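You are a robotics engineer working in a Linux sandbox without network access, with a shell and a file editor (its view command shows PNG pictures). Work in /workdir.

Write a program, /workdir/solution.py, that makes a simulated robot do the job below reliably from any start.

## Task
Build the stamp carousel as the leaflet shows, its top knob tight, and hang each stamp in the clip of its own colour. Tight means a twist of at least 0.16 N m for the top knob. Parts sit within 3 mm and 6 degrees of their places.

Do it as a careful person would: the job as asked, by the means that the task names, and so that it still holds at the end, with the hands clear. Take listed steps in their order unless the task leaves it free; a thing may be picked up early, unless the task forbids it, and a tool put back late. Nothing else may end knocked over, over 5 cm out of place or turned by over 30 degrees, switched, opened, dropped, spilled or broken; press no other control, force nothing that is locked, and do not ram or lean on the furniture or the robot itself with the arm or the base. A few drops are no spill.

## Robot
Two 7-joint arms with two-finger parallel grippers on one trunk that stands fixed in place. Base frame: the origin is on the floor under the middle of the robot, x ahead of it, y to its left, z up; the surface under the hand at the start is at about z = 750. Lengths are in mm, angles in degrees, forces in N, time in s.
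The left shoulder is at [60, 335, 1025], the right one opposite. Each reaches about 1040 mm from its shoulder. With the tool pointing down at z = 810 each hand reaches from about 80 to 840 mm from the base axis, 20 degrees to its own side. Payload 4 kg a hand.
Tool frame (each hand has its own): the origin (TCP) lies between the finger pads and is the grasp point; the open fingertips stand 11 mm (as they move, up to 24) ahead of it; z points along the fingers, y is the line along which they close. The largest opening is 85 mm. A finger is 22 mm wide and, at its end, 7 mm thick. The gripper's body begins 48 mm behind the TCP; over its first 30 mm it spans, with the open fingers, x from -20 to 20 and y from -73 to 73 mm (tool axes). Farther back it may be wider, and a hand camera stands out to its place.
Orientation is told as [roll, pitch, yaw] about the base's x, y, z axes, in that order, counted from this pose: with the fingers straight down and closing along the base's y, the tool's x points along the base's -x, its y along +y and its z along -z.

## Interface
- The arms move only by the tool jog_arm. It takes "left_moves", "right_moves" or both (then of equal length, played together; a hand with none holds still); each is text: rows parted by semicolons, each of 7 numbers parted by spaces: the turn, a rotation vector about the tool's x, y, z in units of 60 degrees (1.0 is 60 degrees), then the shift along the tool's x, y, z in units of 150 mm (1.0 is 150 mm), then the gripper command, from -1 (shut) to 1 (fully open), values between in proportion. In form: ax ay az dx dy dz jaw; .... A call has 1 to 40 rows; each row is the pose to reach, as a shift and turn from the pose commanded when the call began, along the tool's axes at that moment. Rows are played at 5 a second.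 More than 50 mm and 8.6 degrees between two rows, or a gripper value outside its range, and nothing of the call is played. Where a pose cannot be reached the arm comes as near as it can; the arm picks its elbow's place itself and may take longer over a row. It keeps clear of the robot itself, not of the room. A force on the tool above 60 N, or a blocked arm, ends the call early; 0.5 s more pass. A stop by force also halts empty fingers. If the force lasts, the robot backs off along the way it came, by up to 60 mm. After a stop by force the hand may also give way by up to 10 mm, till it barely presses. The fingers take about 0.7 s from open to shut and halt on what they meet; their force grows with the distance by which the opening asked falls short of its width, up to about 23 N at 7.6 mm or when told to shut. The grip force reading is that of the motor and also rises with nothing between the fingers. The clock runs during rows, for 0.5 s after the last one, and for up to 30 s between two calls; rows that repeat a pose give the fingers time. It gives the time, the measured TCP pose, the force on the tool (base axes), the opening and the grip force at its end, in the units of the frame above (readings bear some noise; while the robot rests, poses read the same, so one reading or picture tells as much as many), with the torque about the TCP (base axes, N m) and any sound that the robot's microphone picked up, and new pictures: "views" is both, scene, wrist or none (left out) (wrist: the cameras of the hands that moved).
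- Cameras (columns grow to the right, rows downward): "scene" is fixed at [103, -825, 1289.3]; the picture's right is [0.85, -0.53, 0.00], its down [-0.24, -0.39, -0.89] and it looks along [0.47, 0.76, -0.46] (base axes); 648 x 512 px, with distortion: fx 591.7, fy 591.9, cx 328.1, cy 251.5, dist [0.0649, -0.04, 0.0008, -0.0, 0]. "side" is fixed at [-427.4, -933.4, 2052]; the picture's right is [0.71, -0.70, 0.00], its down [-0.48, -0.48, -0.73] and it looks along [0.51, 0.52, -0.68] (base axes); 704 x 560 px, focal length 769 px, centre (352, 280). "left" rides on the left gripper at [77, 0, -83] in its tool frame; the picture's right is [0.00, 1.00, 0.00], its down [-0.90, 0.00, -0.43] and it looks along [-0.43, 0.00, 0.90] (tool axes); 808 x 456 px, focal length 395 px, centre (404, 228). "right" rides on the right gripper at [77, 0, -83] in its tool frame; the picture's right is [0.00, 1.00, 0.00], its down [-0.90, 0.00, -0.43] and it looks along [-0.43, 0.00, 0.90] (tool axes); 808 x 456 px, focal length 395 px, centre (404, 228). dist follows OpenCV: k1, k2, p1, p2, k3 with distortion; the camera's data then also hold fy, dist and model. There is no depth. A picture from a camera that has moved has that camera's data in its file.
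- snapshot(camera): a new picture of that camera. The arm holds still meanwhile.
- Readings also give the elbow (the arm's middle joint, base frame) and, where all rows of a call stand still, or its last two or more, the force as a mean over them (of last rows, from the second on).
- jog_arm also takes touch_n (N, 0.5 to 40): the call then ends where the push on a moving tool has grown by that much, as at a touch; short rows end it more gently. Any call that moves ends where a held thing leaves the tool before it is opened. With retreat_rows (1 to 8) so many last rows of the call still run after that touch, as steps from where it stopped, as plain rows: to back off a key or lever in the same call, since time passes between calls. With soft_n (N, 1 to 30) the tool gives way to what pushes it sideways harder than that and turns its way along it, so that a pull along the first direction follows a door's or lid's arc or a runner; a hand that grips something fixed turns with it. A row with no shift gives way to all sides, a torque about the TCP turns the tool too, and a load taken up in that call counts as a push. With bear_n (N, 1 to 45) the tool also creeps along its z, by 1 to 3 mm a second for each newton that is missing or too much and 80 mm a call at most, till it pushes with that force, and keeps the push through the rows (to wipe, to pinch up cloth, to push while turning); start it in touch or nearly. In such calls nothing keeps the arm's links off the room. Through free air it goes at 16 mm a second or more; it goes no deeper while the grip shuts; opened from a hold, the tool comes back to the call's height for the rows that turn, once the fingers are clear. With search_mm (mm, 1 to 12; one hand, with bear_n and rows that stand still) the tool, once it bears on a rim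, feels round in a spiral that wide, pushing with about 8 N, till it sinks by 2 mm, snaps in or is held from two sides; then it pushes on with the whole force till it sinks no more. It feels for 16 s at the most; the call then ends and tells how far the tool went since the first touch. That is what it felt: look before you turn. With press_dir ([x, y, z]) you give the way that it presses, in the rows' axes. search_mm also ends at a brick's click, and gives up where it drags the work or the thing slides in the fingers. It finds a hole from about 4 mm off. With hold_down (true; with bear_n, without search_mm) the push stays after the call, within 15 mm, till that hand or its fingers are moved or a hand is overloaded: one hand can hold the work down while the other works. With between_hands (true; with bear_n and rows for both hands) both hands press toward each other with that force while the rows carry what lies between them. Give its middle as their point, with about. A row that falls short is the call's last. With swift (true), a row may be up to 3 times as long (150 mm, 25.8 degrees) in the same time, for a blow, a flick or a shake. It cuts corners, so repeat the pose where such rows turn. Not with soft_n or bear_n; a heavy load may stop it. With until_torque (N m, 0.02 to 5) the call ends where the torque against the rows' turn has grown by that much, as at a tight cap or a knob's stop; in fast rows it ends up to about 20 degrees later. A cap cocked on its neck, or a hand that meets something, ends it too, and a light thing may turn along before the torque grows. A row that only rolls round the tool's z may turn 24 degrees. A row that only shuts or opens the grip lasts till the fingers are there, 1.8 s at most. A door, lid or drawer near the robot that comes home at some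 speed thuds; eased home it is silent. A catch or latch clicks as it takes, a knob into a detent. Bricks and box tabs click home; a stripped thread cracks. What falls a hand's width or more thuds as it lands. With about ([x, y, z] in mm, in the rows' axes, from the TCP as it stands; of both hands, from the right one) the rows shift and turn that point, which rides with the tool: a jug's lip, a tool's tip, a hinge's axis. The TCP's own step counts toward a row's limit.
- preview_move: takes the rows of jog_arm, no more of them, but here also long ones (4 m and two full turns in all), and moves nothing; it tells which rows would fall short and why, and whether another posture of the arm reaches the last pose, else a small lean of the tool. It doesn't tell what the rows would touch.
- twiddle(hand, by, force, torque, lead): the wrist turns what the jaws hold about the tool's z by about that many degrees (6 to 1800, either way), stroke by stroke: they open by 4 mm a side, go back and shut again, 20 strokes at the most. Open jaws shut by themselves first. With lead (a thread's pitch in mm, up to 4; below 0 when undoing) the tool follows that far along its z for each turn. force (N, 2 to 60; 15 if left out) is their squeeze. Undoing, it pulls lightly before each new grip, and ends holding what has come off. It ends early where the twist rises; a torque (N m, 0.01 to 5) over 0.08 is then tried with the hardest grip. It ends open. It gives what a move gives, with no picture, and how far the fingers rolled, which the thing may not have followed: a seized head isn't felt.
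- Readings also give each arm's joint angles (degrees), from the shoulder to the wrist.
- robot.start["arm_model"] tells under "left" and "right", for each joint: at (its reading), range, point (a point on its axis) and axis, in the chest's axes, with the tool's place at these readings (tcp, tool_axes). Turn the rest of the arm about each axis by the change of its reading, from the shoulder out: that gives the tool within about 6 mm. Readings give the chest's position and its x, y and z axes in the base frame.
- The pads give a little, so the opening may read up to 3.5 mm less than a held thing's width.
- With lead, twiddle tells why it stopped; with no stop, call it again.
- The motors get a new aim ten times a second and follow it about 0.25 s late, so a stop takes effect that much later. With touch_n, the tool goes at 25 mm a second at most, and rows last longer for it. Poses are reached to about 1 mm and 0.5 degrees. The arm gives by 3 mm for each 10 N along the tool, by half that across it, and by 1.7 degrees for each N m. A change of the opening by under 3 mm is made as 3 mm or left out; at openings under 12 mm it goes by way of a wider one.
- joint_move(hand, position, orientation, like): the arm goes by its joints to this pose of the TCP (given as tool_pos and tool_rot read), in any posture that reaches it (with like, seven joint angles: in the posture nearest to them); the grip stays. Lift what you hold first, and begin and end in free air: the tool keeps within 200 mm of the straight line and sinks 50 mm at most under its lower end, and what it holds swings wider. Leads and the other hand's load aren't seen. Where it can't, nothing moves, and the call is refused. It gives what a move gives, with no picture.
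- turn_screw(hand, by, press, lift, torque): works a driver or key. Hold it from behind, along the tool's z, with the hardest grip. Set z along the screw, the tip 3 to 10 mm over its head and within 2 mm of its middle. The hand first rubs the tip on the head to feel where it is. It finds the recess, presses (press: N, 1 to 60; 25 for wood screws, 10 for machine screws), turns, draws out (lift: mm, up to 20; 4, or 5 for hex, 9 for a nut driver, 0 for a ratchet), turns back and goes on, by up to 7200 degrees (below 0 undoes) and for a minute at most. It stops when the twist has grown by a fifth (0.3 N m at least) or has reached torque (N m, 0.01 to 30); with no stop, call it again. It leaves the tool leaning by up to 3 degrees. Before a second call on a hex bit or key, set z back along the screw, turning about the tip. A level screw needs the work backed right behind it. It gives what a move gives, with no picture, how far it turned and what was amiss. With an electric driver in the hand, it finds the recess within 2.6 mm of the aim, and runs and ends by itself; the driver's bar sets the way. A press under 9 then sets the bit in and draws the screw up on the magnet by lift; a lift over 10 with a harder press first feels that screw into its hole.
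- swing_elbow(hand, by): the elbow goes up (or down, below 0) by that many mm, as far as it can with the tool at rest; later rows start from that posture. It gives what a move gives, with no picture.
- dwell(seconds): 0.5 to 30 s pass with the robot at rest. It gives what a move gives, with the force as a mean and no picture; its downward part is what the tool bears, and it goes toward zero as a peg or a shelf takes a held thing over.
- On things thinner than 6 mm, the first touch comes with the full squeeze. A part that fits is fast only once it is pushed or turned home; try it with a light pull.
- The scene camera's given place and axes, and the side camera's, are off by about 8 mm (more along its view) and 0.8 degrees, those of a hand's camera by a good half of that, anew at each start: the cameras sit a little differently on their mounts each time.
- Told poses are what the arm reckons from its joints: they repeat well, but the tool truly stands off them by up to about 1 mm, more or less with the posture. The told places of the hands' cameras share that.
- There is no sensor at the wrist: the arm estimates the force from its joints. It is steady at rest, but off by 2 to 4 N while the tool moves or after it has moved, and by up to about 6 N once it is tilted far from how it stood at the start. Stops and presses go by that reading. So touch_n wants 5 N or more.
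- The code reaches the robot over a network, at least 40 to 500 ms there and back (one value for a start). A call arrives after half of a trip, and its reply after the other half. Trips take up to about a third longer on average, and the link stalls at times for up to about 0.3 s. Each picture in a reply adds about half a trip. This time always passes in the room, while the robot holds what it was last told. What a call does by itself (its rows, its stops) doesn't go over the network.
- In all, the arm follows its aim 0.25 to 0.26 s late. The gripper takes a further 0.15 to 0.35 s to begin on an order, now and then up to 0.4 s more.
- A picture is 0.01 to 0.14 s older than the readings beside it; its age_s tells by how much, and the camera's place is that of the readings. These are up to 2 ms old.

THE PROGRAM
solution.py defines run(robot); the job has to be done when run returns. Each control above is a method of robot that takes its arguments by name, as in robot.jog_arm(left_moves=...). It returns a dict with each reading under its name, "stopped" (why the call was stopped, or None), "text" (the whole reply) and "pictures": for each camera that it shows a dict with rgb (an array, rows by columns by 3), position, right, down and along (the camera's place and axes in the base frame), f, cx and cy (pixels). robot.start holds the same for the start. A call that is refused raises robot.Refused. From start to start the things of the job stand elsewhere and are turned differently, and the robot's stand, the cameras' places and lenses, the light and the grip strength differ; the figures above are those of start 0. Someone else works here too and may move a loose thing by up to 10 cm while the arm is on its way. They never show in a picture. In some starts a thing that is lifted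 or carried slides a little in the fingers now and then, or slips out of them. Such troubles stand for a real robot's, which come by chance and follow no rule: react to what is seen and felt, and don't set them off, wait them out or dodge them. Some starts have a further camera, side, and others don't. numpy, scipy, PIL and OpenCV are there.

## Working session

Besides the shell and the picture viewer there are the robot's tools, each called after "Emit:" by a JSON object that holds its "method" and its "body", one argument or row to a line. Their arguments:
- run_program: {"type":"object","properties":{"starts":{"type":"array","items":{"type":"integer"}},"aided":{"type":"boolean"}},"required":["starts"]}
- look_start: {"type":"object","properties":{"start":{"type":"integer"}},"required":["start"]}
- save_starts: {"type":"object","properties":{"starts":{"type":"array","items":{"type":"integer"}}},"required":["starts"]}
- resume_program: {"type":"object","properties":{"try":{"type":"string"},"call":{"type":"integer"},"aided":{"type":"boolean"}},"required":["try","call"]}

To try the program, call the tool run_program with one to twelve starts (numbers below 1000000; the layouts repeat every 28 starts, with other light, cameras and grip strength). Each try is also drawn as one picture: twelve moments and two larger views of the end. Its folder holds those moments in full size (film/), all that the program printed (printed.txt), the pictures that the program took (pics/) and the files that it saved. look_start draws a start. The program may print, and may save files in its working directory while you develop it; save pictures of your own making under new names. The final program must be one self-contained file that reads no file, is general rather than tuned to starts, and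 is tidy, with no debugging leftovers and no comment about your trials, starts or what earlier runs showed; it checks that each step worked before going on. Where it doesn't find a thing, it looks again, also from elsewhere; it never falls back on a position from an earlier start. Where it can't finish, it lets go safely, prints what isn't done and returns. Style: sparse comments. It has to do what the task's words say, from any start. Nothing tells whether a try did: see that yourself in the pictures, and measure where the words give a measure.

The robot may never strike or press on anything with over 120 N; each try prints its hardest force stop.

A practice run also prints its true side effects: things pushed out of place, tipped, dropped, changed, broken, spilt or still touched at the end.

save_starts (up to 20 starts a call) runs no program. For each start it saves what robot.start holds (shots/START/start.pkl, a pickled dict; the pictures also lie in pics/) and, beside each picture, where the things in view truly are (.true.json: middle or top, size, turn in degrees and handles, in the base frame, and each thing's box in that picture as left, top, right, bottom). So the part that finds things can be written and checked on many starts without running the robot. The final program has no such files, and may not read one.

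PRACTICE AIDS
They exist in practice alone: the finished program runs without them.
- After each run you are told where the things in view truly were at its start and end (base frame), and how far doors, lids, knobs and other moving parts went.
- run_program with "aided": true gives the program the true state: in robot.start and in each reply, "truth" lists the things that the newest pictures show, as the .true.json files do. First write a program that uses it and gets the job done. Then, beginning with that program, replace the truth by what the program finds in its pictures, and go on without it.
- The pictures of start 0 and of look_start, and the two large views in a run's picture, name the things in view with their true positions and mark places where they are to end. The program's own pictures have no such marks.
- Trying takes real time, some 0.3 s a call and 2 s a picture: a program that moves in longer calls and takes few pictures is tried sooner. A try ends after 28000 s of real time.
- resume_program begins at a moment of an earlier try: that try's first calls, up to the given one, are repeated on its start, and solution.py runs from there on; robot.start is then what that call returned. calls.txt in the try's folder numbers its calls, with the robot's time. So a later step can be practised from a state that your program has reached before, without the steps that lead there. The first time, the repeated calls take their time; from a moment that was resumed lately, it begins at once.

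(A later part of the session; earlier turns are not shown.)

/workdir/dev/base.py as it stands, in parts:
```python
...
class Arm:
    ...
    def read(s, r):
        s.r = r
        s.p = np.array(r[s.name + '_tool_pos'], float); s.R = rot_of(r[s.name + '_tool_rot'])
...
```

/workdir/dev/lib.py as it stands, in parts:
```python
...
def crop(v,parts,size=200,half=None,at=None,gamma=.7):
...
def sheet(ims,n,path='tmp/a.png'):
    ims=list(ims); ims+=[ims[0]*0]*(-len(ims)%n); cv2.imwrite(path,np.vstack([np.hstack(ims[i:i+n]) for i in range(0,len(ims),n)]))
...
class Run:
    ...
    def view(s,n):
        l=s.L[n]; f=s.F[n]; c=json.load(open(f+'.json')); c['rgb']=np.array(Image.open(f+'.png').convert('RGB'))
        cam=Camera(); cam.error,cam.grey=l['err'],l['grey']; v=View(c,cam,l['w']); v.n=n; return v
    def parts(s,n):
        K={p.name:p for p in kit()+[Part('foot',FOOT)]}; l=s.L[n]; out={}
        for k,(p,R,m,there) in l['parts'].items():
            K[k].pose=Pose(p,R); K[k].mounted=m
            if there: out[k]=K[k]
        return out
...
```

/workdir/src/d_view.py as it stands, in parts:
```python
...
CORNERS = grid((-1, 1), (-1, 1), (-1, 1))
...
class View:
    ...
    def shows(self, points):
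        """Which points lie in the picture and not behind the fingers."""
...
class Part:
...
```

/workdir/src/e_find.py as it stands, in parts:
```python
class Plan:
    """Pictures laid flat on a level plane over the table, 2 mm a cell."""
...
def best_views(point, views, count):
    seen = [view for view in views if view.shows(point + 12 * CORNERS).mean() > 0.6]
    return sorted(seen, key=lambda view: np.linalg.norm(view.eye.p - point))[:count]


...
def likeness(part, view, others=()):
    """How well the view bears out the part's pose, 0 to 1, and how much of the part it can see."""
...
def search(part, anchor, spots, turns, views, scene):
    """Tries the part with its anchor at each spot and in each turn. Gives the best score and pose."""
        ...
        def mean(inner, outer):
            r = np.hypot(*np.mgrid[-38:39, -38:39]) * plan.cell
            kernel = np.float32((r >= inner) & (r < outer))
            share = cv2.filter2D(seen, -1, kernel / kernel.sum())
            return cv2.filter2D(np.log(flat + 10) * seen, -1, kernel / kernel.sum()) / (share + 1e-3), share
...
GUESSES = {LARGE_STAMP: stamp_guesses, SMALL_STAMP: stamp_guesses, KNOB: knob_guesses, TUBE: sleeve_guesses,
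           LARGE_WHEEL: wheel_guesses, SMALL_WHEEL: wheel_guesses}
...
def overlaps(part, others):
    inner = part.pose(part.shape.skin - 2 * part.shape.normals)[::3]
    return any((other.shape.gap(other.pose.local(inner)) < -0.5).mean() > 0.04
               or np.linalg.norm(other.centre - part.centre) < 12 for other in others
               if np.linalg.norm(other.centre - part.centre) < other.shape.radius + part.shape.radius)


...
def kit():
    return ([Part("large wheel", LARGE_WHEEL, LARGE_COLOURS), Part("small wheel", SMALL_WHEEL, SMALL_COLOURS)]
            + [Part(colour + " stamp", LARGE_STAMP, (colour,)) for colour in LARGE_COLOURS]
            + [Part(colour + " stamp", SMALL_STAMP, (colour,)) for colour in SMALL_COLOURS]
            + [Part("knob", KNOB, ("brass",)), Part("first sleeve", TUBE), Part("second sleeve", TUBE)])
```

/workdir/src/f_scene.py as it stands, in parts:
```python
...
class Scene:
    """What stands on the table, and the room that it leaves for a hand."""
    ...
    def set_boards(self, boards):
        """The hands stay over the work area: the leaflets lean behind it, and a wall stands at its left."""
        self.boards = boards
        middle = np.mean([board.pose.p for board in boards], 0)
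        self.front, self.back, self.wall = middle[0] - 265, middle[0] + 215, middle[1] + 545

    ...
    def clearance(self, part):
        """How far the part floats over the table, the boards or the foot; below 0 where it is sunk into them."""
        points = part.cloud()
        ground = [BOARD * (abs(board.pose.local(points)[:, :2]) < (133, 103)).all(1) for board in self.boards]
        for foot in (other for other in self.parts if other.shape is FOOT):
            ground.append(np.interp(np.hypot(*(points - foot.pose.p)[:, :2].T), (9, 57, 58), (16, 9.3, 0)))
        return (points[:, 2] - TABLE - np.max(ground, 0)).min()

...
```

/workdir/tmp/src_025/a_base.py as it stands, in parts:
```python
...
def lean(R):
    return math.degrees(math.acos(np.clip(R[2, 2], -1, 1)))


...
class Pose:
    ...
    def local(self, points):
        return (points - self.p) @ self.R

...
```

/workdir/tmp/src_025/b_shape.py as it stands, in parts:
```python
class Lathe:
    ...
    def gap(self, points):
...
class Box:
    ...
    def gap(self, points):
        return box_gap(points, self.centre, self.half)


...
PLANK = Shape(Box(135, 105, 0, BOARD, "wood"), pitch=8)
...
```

```bash
cd /workdir && grep -n -v '^#' runs/026_start15/log.txt | cut -c1-200 | awk 'NR>60' | head -150
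```

```text
147:== pick blue stamp left lean 86 tilt -86 cam -15 PINCH [383.6  41.2 761.7]
154:    moved [-0.4 -0.  -1.8 -1.4 -1.3  0.4]
160:== hunt cpu 50 wall 415
166:    foot True 0.74 [460.2 -15.4 749.1] [ 0.  -0.5  0.1] | l 0.78 yaw -134.6 lean 0.1
167:    found blue stamp [313.2  97.3 764. ] lean 92 yaw -103 0.76 label 20.00 [(141, [313.0, 96.0, 764.0], 94)]
168:== make_room cpu 52 wall 440
169:== pick blue stamp left lean 92 tilt 90 cam 167  [313.2  97.3 764. ]
176:    moved [ 1.2  0.5 -1.6 -1.3 -0.8 -0.1]
179:    hold blue stamp True 0.76 [-2. -0.  1.] [ 0.5 -0.8  0.4] label 20.00
180:== put_down cpu 54 wall 467
184:    hold blue stamp True 0.78 [ 0.   0.  -0.1] [-0.   0.2  0. ] label 20.00
189:== make_room cpu 54 wall 485
190:== pick blue stamp left lean 89 tilt 58 cam -87  [310.6  73.8 759.3]
198:    moved [-0.4 -0.6 -0.7 -2.7 -2.4  0.5]
201:    hold blue stamp True 0.70 [0.1 0.  0.2] [ 1.1 -0.9 -0.6] label 20.00
202:== put_down cpu 55 wall 501
206:    hold blue stamp True 0.69 [-0. -0.  0.] [ 0.3  0.2 -0.1] label 20.00
211:== pick blue stamp left lean 0 tilt 0 cam 109  [519.8 269.9 785.7]
219:    moved [ 0.6 -1.1 -0.8  0.1 -0.   1. ]
222:    hold blue stamp True 0.66 [-0.6 -0.  -0. ] [-0.   0.2  5.6] label 20.00
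223:== approach cpu 58 wall 542
226:    hold blue stamp True 0.66 [ 0.1  0.1 -0.1] [ 0.1 -0.1 -0.1] label 20.00
227:    foot True 0.67 [460.2 -15.4 749.1] [ 0. -0. -0.] | l 0.53 yaw -134.6 lean 0.3
229:    hold blue stamp True 0.66 [ 0.1 -0.  -0. ] [-0.1 -0.2  0.3] label 20.00
230:    foot True 0.52 [460.1 -15.5 748.6] [-0.1 -0.1 -0.5] | l 0.59 yaw -134.9 lean 0.4
231:== hang cpu 60 wall 566
234:    foot True 0.57 [459.8 -15.3 748.8] [-0.3  0.2  0.2] | l 0.53 yaw -135.1 lean 0.2
236:INJ stamp askew blue stamp
240:    foot True 0.67 [460.1 -15.4 748.6] [ 0.4 -0.  -0.2] | l 0.67 yaw -134.7 lean 4.1
241:    seated blue stamp True 0.70 [414.6  30.2 778.9] lean 0.7 yaw -126.3
242:== pick red stamp left lean 0 tilt 0 cam 61  [328.4 244.8 786.3]
248:    moved [-0.1 -0.8 -1.3 -0.   0.   0.1]
251:    hold red stamp True 0.70 [-0.5 -0.  -0.1] [-0.1  0.3  0.4] label 18.04
252:== approach cpu 61 wall 605
255:    hold red stamp True 0.73 [ 0.1  0.  -0. ] [-0.  -0.1  0.1] label 20.00
256:    foot True 0.65 [460.3 -15.2 748.7] [0.2 0.1 0.1] | l 0.60 yaw -134.7 lean 3.7
258:    hold red stamp True 0.73 [ 0.1  0.  -0. ] [ 0.  -0.2 -0. ] label 20.00
259:    foot True 0.70 [460.  -15.  748.9] [-0.3  0.2  0.2] | l 0.67 yaw -134.7 lean 4.2
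260:== hang cpu 62 wall 614
263:    foot True 0.66 [460.  -15.1 749.1] [ 0.  -0.1  0.2] | l 0.64 yaw -134.8 lean 4.3
267:    foot True 0.69 [460.  -15.  749.1] [-0.   0.1  0. ] | l 0.63 yaw -134.4 lean 3.9
268:    seated red stamp True 0.67 [415.  -61.2 780.3] lean 0.2 yaw -51.5
269:== pick yellow stamp left lean 0 tilt 0 cam -120  [342.3 320.3 786.6]
276:    moved [ 0.1 -0.1 -0.6  0.1 -0.   0.2]
279:    hold yellow stamp True 0.71 [ 0.1 -0.   0. ] [-0.  -0.8  0.2] label 19.52
280:== approach cpu 64 wall 652
283:    hold yellow stamp True 0.69 [-0.1  0.  -0. ] [-0.2  0.5  0.1] label 20.00
284:    foot True 0.61 [459.5 -14.9 749.6] [-0.6  0.1  0.4] | l 0.47 yaw -133.9 lean 3.0
286:    hold yellow stamp True 0.71 [-0.1  0.  -0. ] [0.1 0.1 0. ] label 20.00
287:    foot True 0.49 [459.8 -14.6 749. ] [ 0.4  0.3 -0.6] | l 0.49 yaw -134.4 lean 3.3
288:== hang cpu 67 wall 669
291:    foot True 0.56 [459.8 -14.8 749. ] [ 0.  -0.2  0.1] | l 0.51 yaw -134.5 lean 2.3
295:    foot True 0.54 [459.7 -14.9 749.3] [-0.2 -0.   0.2] | l 0.62 yaw -134.3 lean 3.9
296:    seated yellow stamp True 0.77 [504.9 -59.4 784.9] lean 1.9 yaw 46.2
297:== pick green stamp left lean 0 tilt 0 cam 113  [489.1 151.5 786. ]
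303:    moved [ 0.3 -0.7 -1.2  0.  -0.  -0.4]
306:    hold green stamp True 0.62 [-0.6 -0.  -0. ] [-0.1  0.4  0.3] label 20.00
307:== approach cpu 69 wall 702
311:!! approach: the green stamp slipped out of the fingers
312:== hunt cpu 69 wall 712
317:    foot True 0.73 [459.8 -15.2 749. ] [ 0.1 -0.3 -0.3] | l 0.72 yaw -134.3 lean 3.9
318:    found green stamp NOT [(269, [484.0, 237.0, 770.0], 87)]
325:    foot True 0.74 [459.8 -15.  749.1] [0.  0.1 0.2] | l 0.73 yaw -134.2 lean 3.8
326:    found green stamp NOT [(281, [484.0, 237.0, 770.0], 87)]
335:    foot True 0.76 [460.  -15.1 751.5] [ 0.2 -0.1  2.3] | l 0.81 yaw -134.2 lean 3.9
336:    found green stamp NOT [(295, [484.0, 237.0, 770.0], 87)]
337:== find_carousel cpu 87 wall 841
341:    foot True 0.80 [460.  -15.1 750.8] [-0.  -0.1 -0.7] | l 0.77 yaw -134.2 lean 4.0
342:    seated green stamp False 0.10 [495.6 137.2 847.6] lean 0.5 yaw -9.3
343:== find_carousel cpu 88 wall 875
347:    foot True 0.82 [459.9 -15.1 750.9] [-0.1  0.   0.1] | l 0.77 yaw -134.2 lean 4.0
348:    seated green stamp False 0.10 [495.6 137.2 847.6] lean 0.5 yaw -9.3
349:== hunt cpu 89 wall 903
354:    foot True 0.72 [459.7 -15.  749.5] [-0.3  0.1 -1.3] | l 0.74 yaw -134.3 lean 4.0
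355:    found green stamp NOT [(314, [484.0, 237.0, 770.0], 87)]
362:    foot True 0.74 [459.8 -15.  749.3] [ 0.1  0.  -0.3] | l 0.74 yaw -134.4 lean 3.7
363:    found green stamp NOT [(326, [484.0, 237.0, 770.0], 87)]
371:    foot True 0.76 [460.  -15.  751.2] [0.2 0.  2. ] | l 0.81 yaw -134.3 lean 3.9
372:    found green stamp NOT [(339, [484.0, 237.0, 770.0], 87)]
373:== find_carousel cpu 104 wall 1030
377:    foot True 0.80 [460.  -15.2 750.8] [-0.1 -0.2 -0.4] | l 0.78 yaw -134.2 lean 4.0
378:    seated green stamp False 0.12 [495.6 137.2 847.6] lean 0.5 yaw -9.3
379:== hunt cpu 105 wall 1060
384:    foot True 0.70 [459.8 -14.9 749.6] [-0.2  0.3 -1.2] | l 0.73 yaw -134.2 lean 4.0
385:    found green stamp NOT [(352, [484.0, 237.0, 770.0], 87)]
392:    foot True 0.73 [459.8 -15.  749.2] [ 0.1 -0.2 -0.4] | l 0.72 yaw -134.3 lean 3.7
393:    found green stamp NOT [(364, [484.0, 237.0, 770.0], 87)]
401:    foot True 0.74 [460.1 -14.2 750.8] [0.2 0.8 1.6] | l 0.77 yaw -134.3 lean 4.0
402:    found green stamp NOT [(377, [484.0, 237.0, 770.0], 87)]
403:== find_carousel cpu 119 wall 1192
407:    foot True 0.80 [459.9 -15.1 750.7] [-0.2 -0.9 -0.2] | l 0.78 yaw -134.2 lean 4.0
408:    seated green stamp False 0.11 [495.6 137.2 847.6] lean 0.5 yaw -9.3
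409:== find_carousel cpu 120 wall 1220
413:    foot True 0.80 [460.  -15.1 750.8] [0.1 0.  0.2] | l 0.77 yaw -134.2 lean 4.1
414:    seated green stamp False 0.11 [495.6 137.2 847.6] lean 0.5 yaw -9.3
415:== hunt cpu 121 wall 1240
420:    foot True 0.73 [459.8 -15.1 749.1] [-0.2 -0.  -1.7] | l 0.74 yaw -134.2 lean 4.1
421:    found green stamp NOT [(396, [484.0, 237.0, 770.0], 87)]
428:    foot True 0.73 [459.7 -14.8 749.3] [-0.1  0.3  0.1] | l 0.73 yaw -134.2 lean 3.8
429:    found green stamp NOT [(408, [484.0, 237.0, 770.0], 87)]
437:    foot True 0.74 [460.  -14.6 751.2] [0.3 0.3 1.9] | l 0.77 yaw -134.3 lean 3.9
438:    found green stamp NOT [(421, [484.0, 237.0, 770.0], 87)]
439:== find_carousel cpu 136 wall 1351
443:    foot True 0.80 [459.9 -15.2 750.8] [-0.1 -0.7 -0.4] | l 0.76 yaw -134.3 lean 4.1
444:    seated green stamp False 0.13 [495.6 137.2 847.6] lean 0.5 yaw -9.3
445:== hunt cpu 137 wall 1376
450:    foot True 0.72 [459.6 -15.1 749.2] [-0.3  0.1 -1.6] | l 0.72 yaw -134.3 lean 3.8
451:    found green stamp NOT [(434, [484.0, 237.0, 770.0], 87)]
458:    foot True 0.72 [459.7 -15.1 749.3] [0.1 0.1 0.1] | l 0.75 yaw -134.2 lean 3.8
459:    found green stamp NOT [(446, [484.0, 237.0, 770.0], 87)]
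467:    foot True 0.75 [459.9 -14.9 751.3] [0.2 0.2 2. ] | l 0.78 yaw -134.2 lean 3.8
468:    found green stamp NOT [(459, [484.0, 237.0, 770.0], 87)]
469:== find_carousel cpu 154 wall 1506
473:    foot True 0.78 [459.9 -15.1 750.7] [-0.  -0.3 -0.6] | l 0.77 yaw -134.3 lean 4.1
474:    seated green stamp False 0.14 [495.6 137.2 847.6] lean 0.5 yaw -9.3
475:== inspect cpu 155 wall 1532
476:== find_carousel cpu 155 wall 1532
480:    foot True 0.80 [460.  -15.  750.8] [0.1 0.2 0.1] | l 0.77 yaw -134.2 lean 4.0
481:    seated blue stamp True 0.80 [413.9  32.8 784.3] lean 4.2 yaw -126.1
482:    seated red stamp True 0.82 [416.3 -57.3 780.3] lean 4.8 yaw -43.8
483:    seated yellow stamp True 0.79 [505. -59. 785.] lean 1.7 yaw 46.1
484:== pick blue stamp right lean 4 tilt 0 cam 144  [414.   30.6 814.2]
490:    moved [ 0.1 -0.1  0.1 -0.  -0.5  0.3]
494:    foot True 0.58 [459.9 -15.3 751. ] [-0.1 -0.3  0.2] | l 0.61 yaw -135.1 lean 4.1
495:    seated blue stamp True 0.73 [414.4  30.5 784.8] lean 0.8 yaw -134.6
496:== pick red stamp left lean 5 tilt 0 cam 75  [414.9 -59.3 810.3]
505:    moved [ 0.8 -0.4 -1.2 -1.3 -0.2 -0. ]
509:    foot True 0.71 [459.9 -14.8 749.6] [-0.   0.5 -1.4] | l 0.62 yaw -134.5 lean 3.6
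510:    seated red stamp True 0.70 [414.2 -61.8 778.2] lean 1.2 yaw -45.6
511:== hunt cpu 159 wall 1606
517:    foot True 0.71 [459.7 -15.  749. ] [-0.1 -0.2 -0.6] | l 0.73 yaw -134.5 lean 4.1
518:    found green stamp NOT [(502, [484.0, 237.0, 770.0], 87)]
525:    foot True 0.74 [459.7 -15.1 749.2] [ 0.  -0.1  0.2] | l 0.73 yaw -134.6 lean 3.9
526:    found green stamp NOT [(514, [484.0, 237.0, 770.0], 87)]
535:    foot True 0.77 [460.1 -14.9 751.2] [0.3 0.2 2. ] | l 0.81 yaw -134.5 lean 3.9
536:    found green stamp NOT [(528, [484.0, 237.0, 770.0], 87)]
537:== find_carousel cpu 175 wall 1737
541:    foot True 0.80 [460.  -15.1 750.7] [-0.1 -0.3 -0.5] | l 0.77 yaw -134.6 lean 4.2
542:    seated green stamp False 0.13 [495.6 137.2 847.6] lean 0.5 yaw -9.3
543:== hunt cpu 176 wall 1763
548:    foot True 0.73 [459.8 -15.3 749.1] [-0.2 -0.1 -1.6] | l 0.72 yaw -134.6 lean 3.9
549:    found green stamp NOT [(541, [484.0, 237.0, 770.0], 87)]
556:    foot True 0.74 [459.9 -15.1 749.5] [0.  0.2 0.4] | l 0.73 yaw -134.6 lean 4.0
557:    found green stamp NOT [(553, [484.0, 237.0, 770.0], 87)]
565:    foot True 0.74 [460.  -14.6 751.2] [0.1 0.5 1.8] | l 0.77 yaw -134.5 lean 3.8
566:    found green stamp NOT [(566, [484.0, 237.0, 770.0], 87)]
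567:== find_carousel cpu 193 wall 1891
571:    foot True 0.80 [459.9 -15.1 750.9] [-0.1 -0.6 -0.4] | l 0.79 yaw -134.5 lean 4.1
572:    seated green stamp False 0.12 [495.6 137.2 847.6] lean 0.5 yaw -9.3
573:== find_carousel cpu 194 wall 1916
```

```bash
cd /workdir && cat dev/t_refind.py; cat > tmp/v.py <<'E'
exec(open('dev/lib.py').read())
R=Run('026_start15')
ns=[n for n in R.L if 258<=n<=296]
print(ns)
at=np.array([484,237,770.])
ims=[]
for n in ns:
    v=R.view(n)
    if v.shows(at+12*CORNERS).mean()>0.6:
        P=R.parts(n)
        ims.append(crop(v,list(P.values()),330,70,at)); print(n,v.eye.p)
sheet(ims,4)
E
OMP_NUM_THREADS=1 python tmp/v.py
```

```text
# python dev/t_refind.py run first_view part  -> repeats the search on three views
exec(open('/workdir/dev/lib.py').read())
def refind(d,n0,name,count=3):
    R=Run(d); ns=[n for n in R.L if n>=n0][:count]; V=[R.view(n) for n in ns]; P=R.parts(ns[-1]); P.pop(name,None)
    S=Scene(); S.set_boards([Part('board',PLANK,(),Pose(*b)) for b in R.L[ns[-1]]['boards']]); S.parts=list(P.values())
    p={k.name:k for k in kit()}[name]; t=time.time(); sc,p.pose=find(p,V,S)
    print(d,ns,name,'%.2f'%sc,p.pose and (p.centre,'lean %.0f clear %.1f'%(lean(p.pose.R),S.clearance(p))),'%.1fs'%(time.time()-t),flush=True)
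    return [crop(v,[p],300) for v in V] if p.pose else []
if __name__=='__main__':
    ims=[]
    for a in sys.argv[1:]:
        d,n,name=a.split(':'); ims+=refind(d,int(n),name)
    sheet(ims,3)
[260, 266, 268, 270, 272, 274, 276, 278, 280, 282, 286, 288, 290, 292, 294, 296]
260 [459.78 218.61 972.93]
266 [ 410.    169.62 1061.82]
268 [ 448.12   57.97 1060.93]
270 [ 586.02  120.31 1061.43]
272 [ 198.75  201.44 1061.82]
274 [ 335.16  203.73 1061.13]
276 [ 421.49   -2.75 1061.02]
278 [ 421.49  167.45 1061.82]
280 [ 608.65  204.88 1061.42]
282 [ 421.51  351.55 1061.22]
```

View /workdir/tmp/a.png

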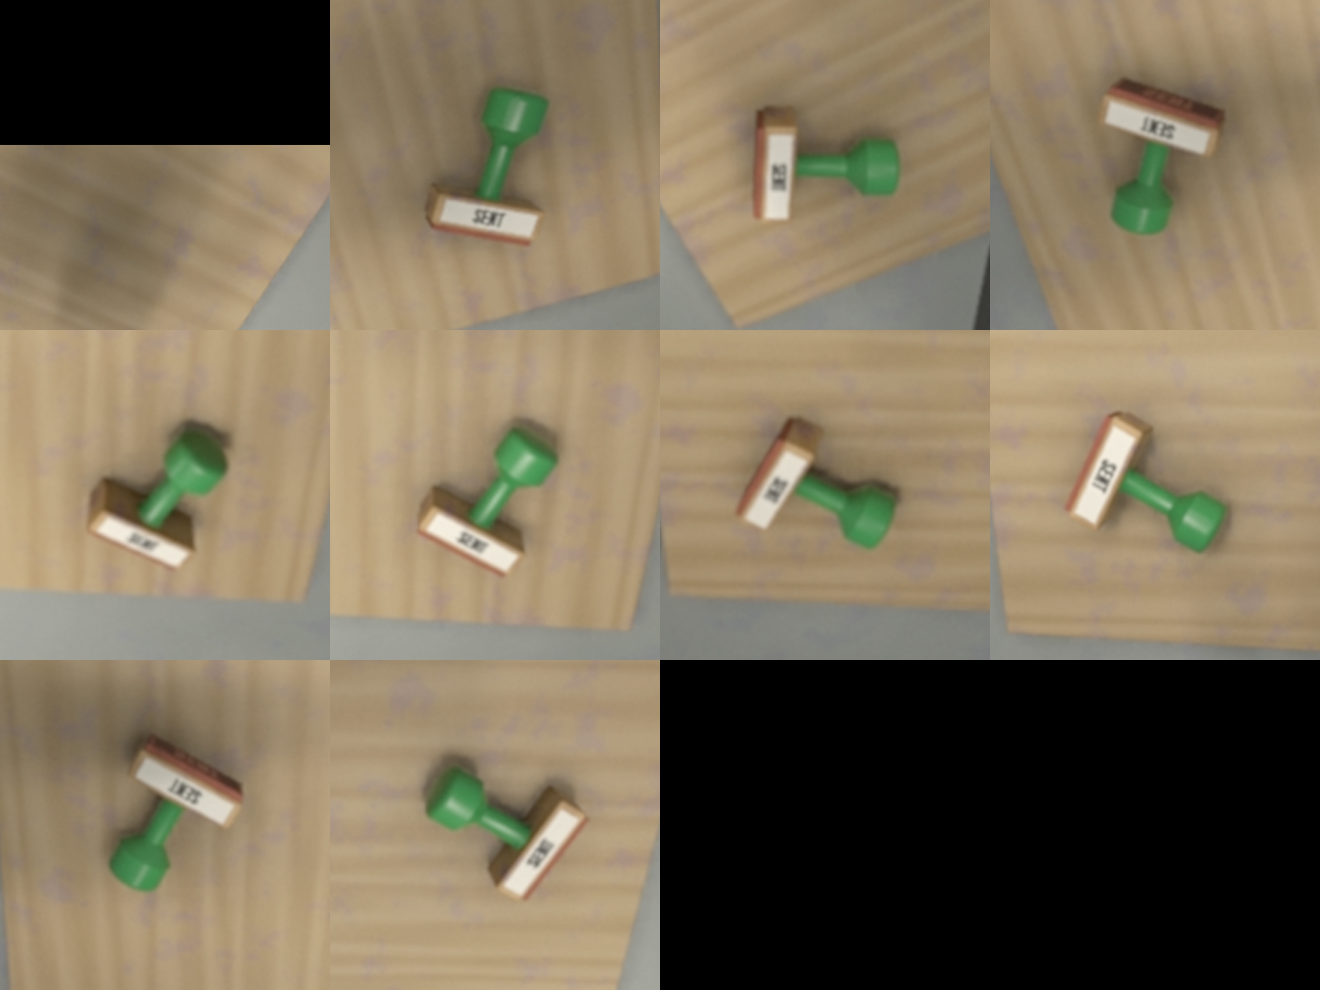

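```bash
cd /workdir && cat > tmp/v.py <<'E'
exec(open('dev/lib.py').read())
R=Run('026_start15')
ns=[266,268,270]; V=[R.view(n) for n in ns]; P=R.parts(270)
S=Scene(); S.set_boards([Part('board',PLANK,(),Pose(*b)) for b in R.L[270]['boards']]); S.parts=list(P.values())
part={k.name:k for k in kit()}['green stamp']
print(S.front,S.back,[(k,p.centre) for k,p in P.items()])
ims=[]
for anchor, spots, families in GUESSES[part.shape](part, Plan(V, S.front, S.back)):
    spot=spots.mean(0); near=best_views(spot,V,5)
    print(spot,len(near),[o.name for o in S.parts if o.shape.gap(o.pose.local(spot))<2])
    for turns in families:
        sc,pose=search(part,anchor,spots,turns,near,S)
        if pose: 
            p=part.at(pose); print('  ',sc,p.centre,lean(pose.R),S.clearance(p),overlaps(p,S.parts),[likeness(p,v,S.parts) for v in near]); ims+= [crop(v,[p],200) for v in V]
sheet(ims,6)
E
OMP_NUM_THREADS=1 python tmp/v.py; cat src/d_view.py
```

```text
187.69308493512347 667.6930849351235 [('foot', array([459.79, -15.11, 833.01])), ('large wheel', array([459.51, -15.15, 827.18])), ('small wheel', array([ 563.82, -384.08,  766.56])), ('red stamp', array([414.3 , -60.05, 807.59])), ('yellow stamp', array([505.45, -60.23, 814.88])), ('blue stamp', array([413.11,  31.53, 813.53])), ('pink stamp', array([ 376.9 , -196.59,  783.03])), ('orange stamp', array([ 294.9 , -367.44,  762.02])), ('teal stamp', array([ 425.33, -272.38,  783.63])), ('purple stamp', array([ 608.49, -202.89,  775.87])), ('knob', array([ 558.24, -254.38,  771.39])), ('first sleeve', array([459.34, -15.02, 793.74])), ('second sleeve', array([ 414.53, -393.  ,  783.82]))]
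[467.69 248.   769.5 ] 3 []
   0.29714456101593384 [466.18 228.36 774.4 ] 105.77930854992452 -2.775870904327803 False [(0.2899027578365036, np.float64(1.0)), (0.36013123719955087, np.float64(1.0)), (0.3432701382158262, np.float64(1.0))]
   0.37154916253607967 [468.14 228.59 781.54] 121.43736219096361 -1.5773586440409417 False [(0.34429941647450146, np.float64(1.0)), (0.3983130103370815, np.float64(1.0)), (0.40918997705026416, np.float64(1.0))]
[471.69 232.   802.25] 3 []
   0.29426084833904825 [476.96 232.77 787.99] 0.028342364580978923 -0.017997682234522472 False [(0.2572565760419223, np.float64(1.0)), (0.3442554053555223, np.float64(1.0)), (0.18669664845360506, np.float64(1.0))]
   0.2568875951862383 [481.84 237.84 792.25] 17.27403472077095 0.5594921904367993 False [(0.27177665344210067, np.float64(1.0)), (0.30474904411356113, np.float64(1.0)), (0.21982584752167714, np.float64(1.0))]
[483.69 236.   777.5 ] 3 []
   0.3078884931835716 [469.47 240.64 780.33] 93.79629681011042 0.696504264567011 False [(0.33647547611603484, np.float64(1.0)), (0.2628849824799933, np.float64(1.0)), (0.3550938702730437, np.float64(1.0))]
   0.27396069795228994 [466.8  237.88 782.06] 115.53844080035608 0.9740436435215543 False [(0.2691392757882721, np.float64(1.0)), (0.2807213404637713, np.float64(1.0)), (0.2994175474000554, np.float64(1.0))]
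[505.69  18.   810.25] 3 []
   0.11015309153076744 [507.06   9.78 791.67] 0.02078540519085307 0.21463297042207863 False [(0.03146428986215412, np.float64(0.4012570991685701)), (0.08022882026040852, np.float64(0.8816524348720615)), (0.08862660619675032, np.float64(0.73922991700549))]
   0.1360850002513012 [507.24  16.47 793.84] 19.544495745272325 -0.19426551051430607 False [(0.05564079209641211, np.float64(0.5693354753299423)), (0.12802838627763913, np.float64(0.9092308609136042)), (0.22450599699185952, np.float64(0.7547253031727662))]
[525.69 -12.   761.5 ] 2 []
   0.1841738094980511 [521.94 -34.51 775.61] 113.61432759458124 1.0070666470165968 True [(0.2547015332147503, np.float64(0.898601446241104)), (0.1291990084544043, np.float64(0.8178098461223896))]
   0.18165519179759812 [519.74 -38.46 773.61] 115.24192602283311 -0.8038122875299187 True [(0.2457796900431376, np.float64(0.845061676180347)), (0.13556365621149102, np.float64(0.7815672950305806))]
[489.69  30.   810.25] 3 []
   0.11825976692445603 [487.9   27.24 791.63] 0.008481797269497443 0.02405552741721273 False [(0.0, np.float64(0.6567517074899233)), (0.13114577466339236, np.float64(0.8654824044919591)), (0.09336823290479163, np.float64(0.8903156100346712))]
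   0.09668121096016681 [488.67  25.94 794.98] 14.080401329126019 -0.48503323033848744 False [(1.030015965316777e-18, np.float64(0.6106345157428625)), (0.19179136830111415, np.float64(0.832019271788832)), (0.08503892661601758, np.float64(0.8957415924706675))]


LENS = Pose((77, 0, -82.7), Rotation.from_euler("xyz", [-25.48, 0, 90], degrees=True).as_matrix())

CORNERS = grid((-1, 1), (-1, 1), (-1, 1))
# Hue and its spread, least and most saturation, least and most brightness against the table's grey.
PAINTS = {
    "red": (1, 7, 0.42, 2, 0.35, 9), "yellow": (45, 5, 0.56, 2, 0.35, 9), "green": (131, 14, 0.3, 2, 0.25, 9),
    "blue": (224, 10, 0.34, 2, 0.3, 9), "pink": (337, 9, 0.24, 0.7, 0.5, 9), "orange": (23, 5, 0.55, 2, 0.7, 9),
    "teal": (179, 12, 0.32, 2, 0.35, 9), "purple": (270, 13, 0.28, 2, 0.35, 9), "brass": (40, 7, 0.55, 2, 0.2, 9),
    "wood": (29, 8, 0.2, 0.66, 0.2, 9), "black": (0, 999, -1, 0.3, -1, 0.7), "table": (0, 999, -1, 0.1, 0.45, 1.6),
    "cloth": (50, 30, 0.06, 0.22, 1.0, 9),
}


def like_paint(hsv, name, shade=1.0):
    hue, saturation, value = np.moveaxis(hsv, -1, 0)
    tone, spread, pale, deep, dark, bright = PAINTS[name]
    like = np.exp(-0.5 * (wrap(hue - tone) / spread) ** 2)
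    for inside in (saturation - pale, deep - saturation, 0.4 * (value / shade - dark), 0.4 * (bright - value)):
        like *= np.clip(inside / 0.1 + 0.5, 0, 1)
    return like


class Camera:
    """How a hand's camera truly sits on its mount, and its colour cast."""

    def __init__(self):
        self.error, self.grey = np.zeros(6), np.full(3, 120, np.float32)


class View:
    def __init__(self, picture, camera, opening):
        u, _, vt = np.linalg.svd(np.array([picture["right"], picture["down"], picture["along"]]).T)
        self.told = Pose(picture["position"], u @ vt)
        self.tool = self.told @ LENS.inverse()
        self.camera, self.opening, self.rgb = camera, opening, np.asarray(picture["rgb"])
        self.focal, self.middle = picture["f"], np.array([picture["cx"], picture["cy"]]) - 0.5
        self.size = np.array(self.rgb.shape[1::-1])
        self.image = cv2.GaussianBlur(self.rgb.astype(np.float32), (0, 0), 0.6)
        self.maps = {}
        self.remount()

    def remount(self):
        self.eye = self.told @ Pose().nudged(self.camera.error)
        self.free = np.ones(self.rgb.shape[:2], np.uint8)
        for centre, half in list(zip(*hand_boxes(self.opening)))[:8]:
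            corners = self.pixels(self.tool(centre + (half + 0.8) * CORNERS))
            cv2.fillConvexPoly(self.free, cv2.convexHull(np.rint(corners).astype(np.int32)), 0)

    def pixels(self, points):
        q = self.eye.local(points)
        return q[..., :2] / np.maximum(q[..., 2:], 1) * self.focal + self.middle

    def shows(self, points):
        """Which points lie in the picture and not behind the fingers."""
        uv = self.pixels(points)
        inside = ((uv > 3) & (uv < self.size - 4)).all(-1)
        seen = inside & (self.pick(self.free, uv) > 0)
        near = inside & ~seen & (self.tool.local(points)[..., 2] < 30)
        if near.any():
            eye = self.tool.local(self.eye.p)
            ray = 1 / (self.tool.local(points[near]) - eye + 1e-6)[:, None]
            centre, half = (b[:8] for b in hand_boxes(self.opening))
            a, b = (centre - half - 0.6 - eye) * ray, (centre + half + 0.6 - eye) * ray
            enter, leave = np.minimum(a, b).max(-1), np.maximum(a, b).min(-1)
            seen[near] = ~((enter < leave) & (enter > 0) & (enter < 1)).any(1)
        return seen

    def pick(self, image, uv):
        u, v = np.moveaxis(np.clip(np.rint(uv), 0, self.size - 1).astype(int), -1, 0)
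        return image[v, u]

    def normals(self, points, tangents):
        uv = self.pixels(points)
        return uv, unit(self.pixels(points + tangents * 0.5) - uv)[:, ::-1] * [1, -1]

    def edges(self, points, tangents, reach):
        """For each model edge point: the picture's edge nearby, its normal and its strength."""
        uv, normal = self.normals(points, tangents)
        k = np.arange(-reach - 2, reach + 3)
        side = normal[:, None, None, ::-1] * [-1, 1] * np.array([[-1], [0], [1.0]])
        at = (uv[:, None, None] + normal[:, None, None] * k[:, None, None] + side).astype(np.float32)
        line = cv2.remap(self.image, at.reshape(len(uv), -1, 2), None, cv2.INTER_LINEAR, borderMode=cv2.BORDER_REPLICATE)
        line = line.reshape(len(uv), len(k), 3, 3).mean(2)
        step = line[:, 2:] - line[:, :-2]
        step += 0.7 * (step - step.mean(-1, keepdims=True))
        step = np.linalg.norm(step, axis=-1) / (line.mean((1, 2))[:, None] + 25)
        a, b, c, k = step[:, :-2], step[:, 1:-1], step[:, 2:], k[2:-2]
        merit = np.where((b >= a) & (b > c), np.sqrt(b) * np.exp(-0.5 * (k / (0.8 * reach)) ** 2), 0)
        rows, j = np.arange(len(uv)), merit.argmax(1)
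        a, b, c = a[rows, j], b[rows, j], c[rows, j]
        off = np.clip(k[j] + (a - c) / np.minimum(2 * (a - 2 * b + c), -1e-6), -reach - 1, reach + 1)
        return uv + normal * off[:, None], normal, np.clip((b - 0.05) / 0.25, 0, 1) * (merit[rows, j] > 0)

    def contrast(self, uv, normal):
        """Strength, 0 to 1, of edges with that normal at or next to those pixels."""
        if "edges" not in self.maps:
            light = cv2.GaussianBlur(self.image.mean(-1), (0, 0), 2) + 25
            image = self.image + 0.7 * (self.image - self.image.mean(-1, keepdims=True))
            gx, gy = (cv2.Sobel(image, -1, *d, scale=0.25) for d in ((1, 0), (0, 1)))
            xx, xy, yy = (np.einsum("ijk,ijk->ij", a, b) / light ** 2 for a, b in ((gx, gx), (gx, gy), (gy, gy)))
            ways = [toward(22.5 * k)[:2].tolist() for k in range(8)]
            steps = [np.sqrt(np.maximum(c * c * xx + 2 * c * s * xy + s * s * yy, 0)) for c, s in ways]
            maps = [np.clip((steps[k] - 1.3 * steps[k - 4] - 0.04) * 1000, 0, 255).astype(np.uint8) for k in range(8)]
            self.maps["edges"] = np.dstack([m // 2 + cv2.dilate(m, np.ones((3, 3))) // 2 for m in maps])
        way = np.rint(np.arctan2(normal[:, 1], normal[:, 0]) * 8 / math.pi).astype(int) % 8
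        u, v = np.moveaxis(np.clip(np.rint(uv), 0, self.size - 1).astype(int), -1, 0)
        return self.maps["edges"][v, u, way] / np.float32(255)

    def paint(self, name):
        """How like that paint each pixel is, 0 to 255."""
        if name not in self.maps:
            self.maps[name] = (like_paint(self.hsv(self.image), name) * 255).astype(np.uint8)
        return self.maps[name]

    def hsv(self, rgb):
        return cv2.cvtColor(rgb / self.camera.grey, cv2.COLOR_RGB2HSV)

    def colours(self, points):
        return self.hsv(self.pick(self.image, self.pixels(points))[None])[0]


class Part:
    def __init__(self, name, shape, colours=(), pose=None, label=0.0):
        self.name, self.shape, self.colours, self.pose = name, shape, colours, pose
        self.mounted, self.trusted, self.label = False, False, label

    @property
    def centre(self):
        return self.pose(self.shape.centre)

    def cloud(self):
        return self.pose(self.shape.cloud)

    def at(self, pose):
        return Part(self.name, self.shape, self.colours, pose, self.label)


def unhidden(points, view, others):
    seen = view.shows(points)
    for other in others:
        if seen.any():
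            seen[seen] = ~other.shape.hides(other.pose.local(points[seen]), other.pose.local(view.eye.p))
    return seen


def in_front(part, view, others):
    """The other parts that may cover this one in the view."""
    ray = unit(part.centre - view.eye.p)
    return [other for other in others if other is not part and other.name != part.name
            and np.linalg.norm(cross(other.centre - view.eye.p, ray)) < other.shape.radius + part.shape.radius]


def outline(part, view, others=()):
    """Edge points in the part's frame, their directions and weights, and the share of the outline in view."""
    eye = part.pose.local(view.eye.p)
    i, weight = part.shape.outline(eye)
    edges = np.c_[part.shape.points[i], part.shape.tangents[i], weight]
    if part.label > 1 and unit(eye)[1] < -0.2:
        edges = np.vstack([edges, LABEL[~part.shape.hides(LABEL[:, :3], eye)]])
    seen = edges[unhidden(part.pose(edges[:, :3]), view, in_front(part, view, others))]
    return seen[:, :3], seen[:, 3:6], seen[:, 6], seen[:, 6].sum() / edges[:, 6].sum()


def pad_edges(opening):
    tip, inner, outer = fingertip(opening) - 0.7, opening / 2 - 0.25, opening / 2 + 7.6
    ends = np.array([[(9.5, inner, tip), (9.5, outer, tip)], [(9.5, outer, tip), (9.8, outer + 0.1, tip - 7.4)],
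                     [(9.5, inner, tip), (-9.5, inner, tip)], [(-9.5, inner, tip), (-11.1, inner + 0.5, tip - 36.8)]])
    a, b = np.vstack([ends, ends * [1, -1, 1]]).transpose(1, 0, 2)
    t = np.linspace(0.12, 0.88, 12)[:, None, None]
    return (a + (b - a) * t).reshape(-1, 3), np.tile(unit(b - a), (12, 1))


class Prior:
    """What is known of a part's pose: spreads in mm and degrees along some axes, about one of its points."""

    def __init__(self, part, spread, axes=np.eye(3), pivot=None):
        self.part, self.pose = part, part.pose
        self.pivot = part.shape.centre if pivot is None else pivot
        self.weight = np.kron(np.eye(2), axes.T) / np.array(spread, float)[:, None]

    def error(self):
        now = self.part.pose
        return self.weight @ np.r_[now(self.pivot) - self.pose(self.pivot), turn_of(now.R @ self.pose.R.T)]

    def move(self, x):
        R = turn(x[3:]) @ self.part.pose.R
        self.part.pose = Pose(self.part.pose(self.pivot) + x[:3] - R @ self.pivot, R)


def fit(priors, views, reaches=(4, 3, 2), others=(), calibrate=False):
    """Moves the parts, and if asked the cameras' mounts, till their outlines lie on the pictures' edges."""
    cameras = list({view.camera: 0 for view in views}) if calibrate else []
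    size = 6 * (len(priors) + len(cameras))
    mount_weight = np.diag([1 / 5.0] * 3 + [1 / 0.4] * 3)
    for reach in reaches:
        matches = []
        for view in views:
            for k, prior in enumerate(priors):
                part = prior.part
                if (abs(view.pixels(part.centre) - view.middle) < view.size / 2 + 3 * part.shape.radius).all():
                    points, tangents, weight, _ = outline(part, view, others)
                    if len(points) > 5:
                        uv, normal, strength = view.edges(part.pose(points), tangents @ part.pose.R.T, reach)
                        matches.append((view, k, points, uv, normal, weight * strength ** 2))
            if calibrate and view.opening > 80:
                points, tangents = pad_edges(view.opening)
                uv, normal, strength = view.edges(view.tool(points), tangents @ view.tool.R.T, reach)
                matches.append((view, None, view.tool(points), uv, normal, 0.3 * strength ** 2))
        for _ in range(4):
            H, g = np.zeros((size, size)), np.zeros(size)
            for view, k, points, uv, normal, weight in matches:
                X = points if k is None else priors[k].part.pose(points)
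                q = view.eye.local(X)
                miss = ((view.pixels(X) - uv) * normal).sum(1)
                slope = np.c_[normal, -(normal * q[:, :2]).sum(1) / q[:, 2]] * view.focal / q[:, 2:]
                J = np.zeros((len(X), size))
                if k is not None:
                    push, lever = slope @ view.eye.R.T, X - priors[k].part.pose(priors[k].pivot)
                    J[:, 6 * k:6 * k + 6] = np.c_[push, np.radians(cross(lever, push))]
                if calibrate:
                    c = 6 * (len(priors) + cameras.index(view.camera))
                    J[:, c:c + 6] = -np.c_[slope, np.radians(cross(q, slope))]
                weight = weight / (1 + (miss / (0.3 * reach)) ** 2)
                H += J.T @ (J * weight[:, None])
                g += J.T @ (miss * weight)
            known = [(p.weight, p.error()) for p in priors] + [(mount_weight, mount_weight @ c.error) for c in cameras]
            for k, (W, error) in enumerate(known):
                H[6 * k:6 * k + 6, 6 * k:6 * k + 6] += W.T @ W
                g[6 * k:6 * k + 6] += W.T @ error
            step = -np.linalg.solve(H, g).reshape(-1, 6)
            for prior, x in zip(priors, step):
                prior.move(x)
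            for camera, x in zip(cameras, step[len(priors):]):
                camera.error = camera.error + x
            for view in views if calibrate else ():
                view.remount()


def calibrate_on_pads(views):
    """The open fingers tell where the camera sits on the hand."""
    first, steps = views[0], np.arange(-18, 18.1, 1.2)
    points, tangents = pad_edges(first.opening)
    points, shifts = first.tool(points), grid(steps, steps, steps)
    normal = first.normals(points, tangents @ first.tool.R.T)[1]
    uv = first.pixels(points - (shifts @ first.eye.R.T)[:, None])
    score = sum(view.contrast(uv, normal).mean(1) for view in views)
    first.camera.error = first.camera.error + np.r_[shifts[score.argmax()], 0, 0, 0]
    for view in views:
        view.remount()
    fit([], views, (5, 3, 2), calibrate=True)
```

View /workdir/tmp/a.png

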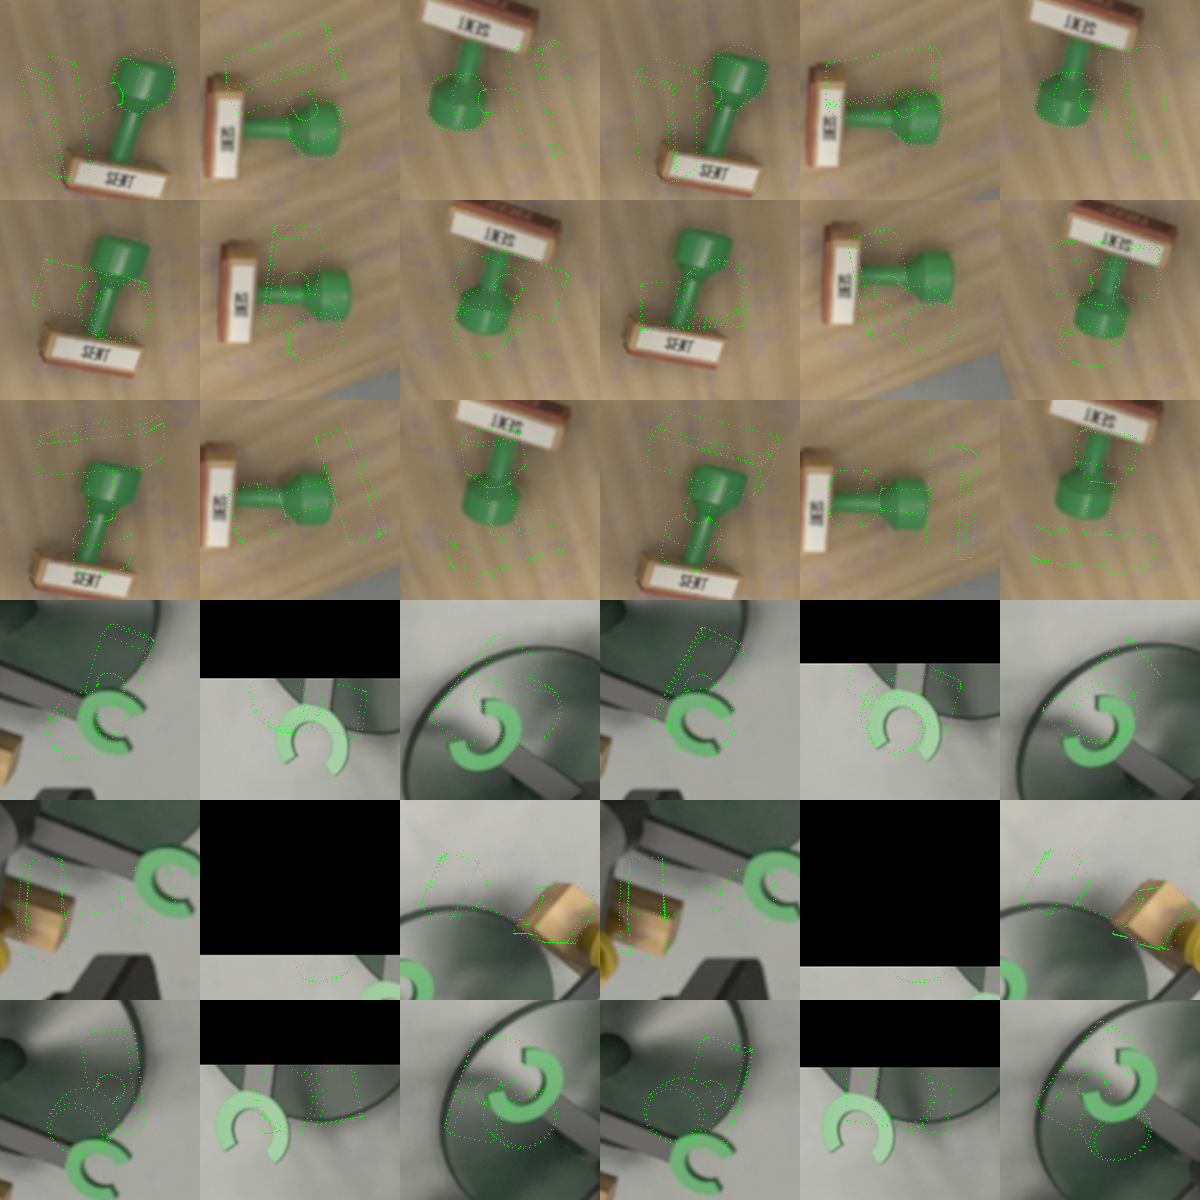

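```bash
cd /workdir && grep -n -A400 'second sleeve' runs/026_start15/log.txt | awk -F'[:-]' '$1>1200' | grep -v 'green stamp' | cut -c1-220 | grep -n -v '^[0-9]*-#' | tail -90
```

```text
(no output)
```

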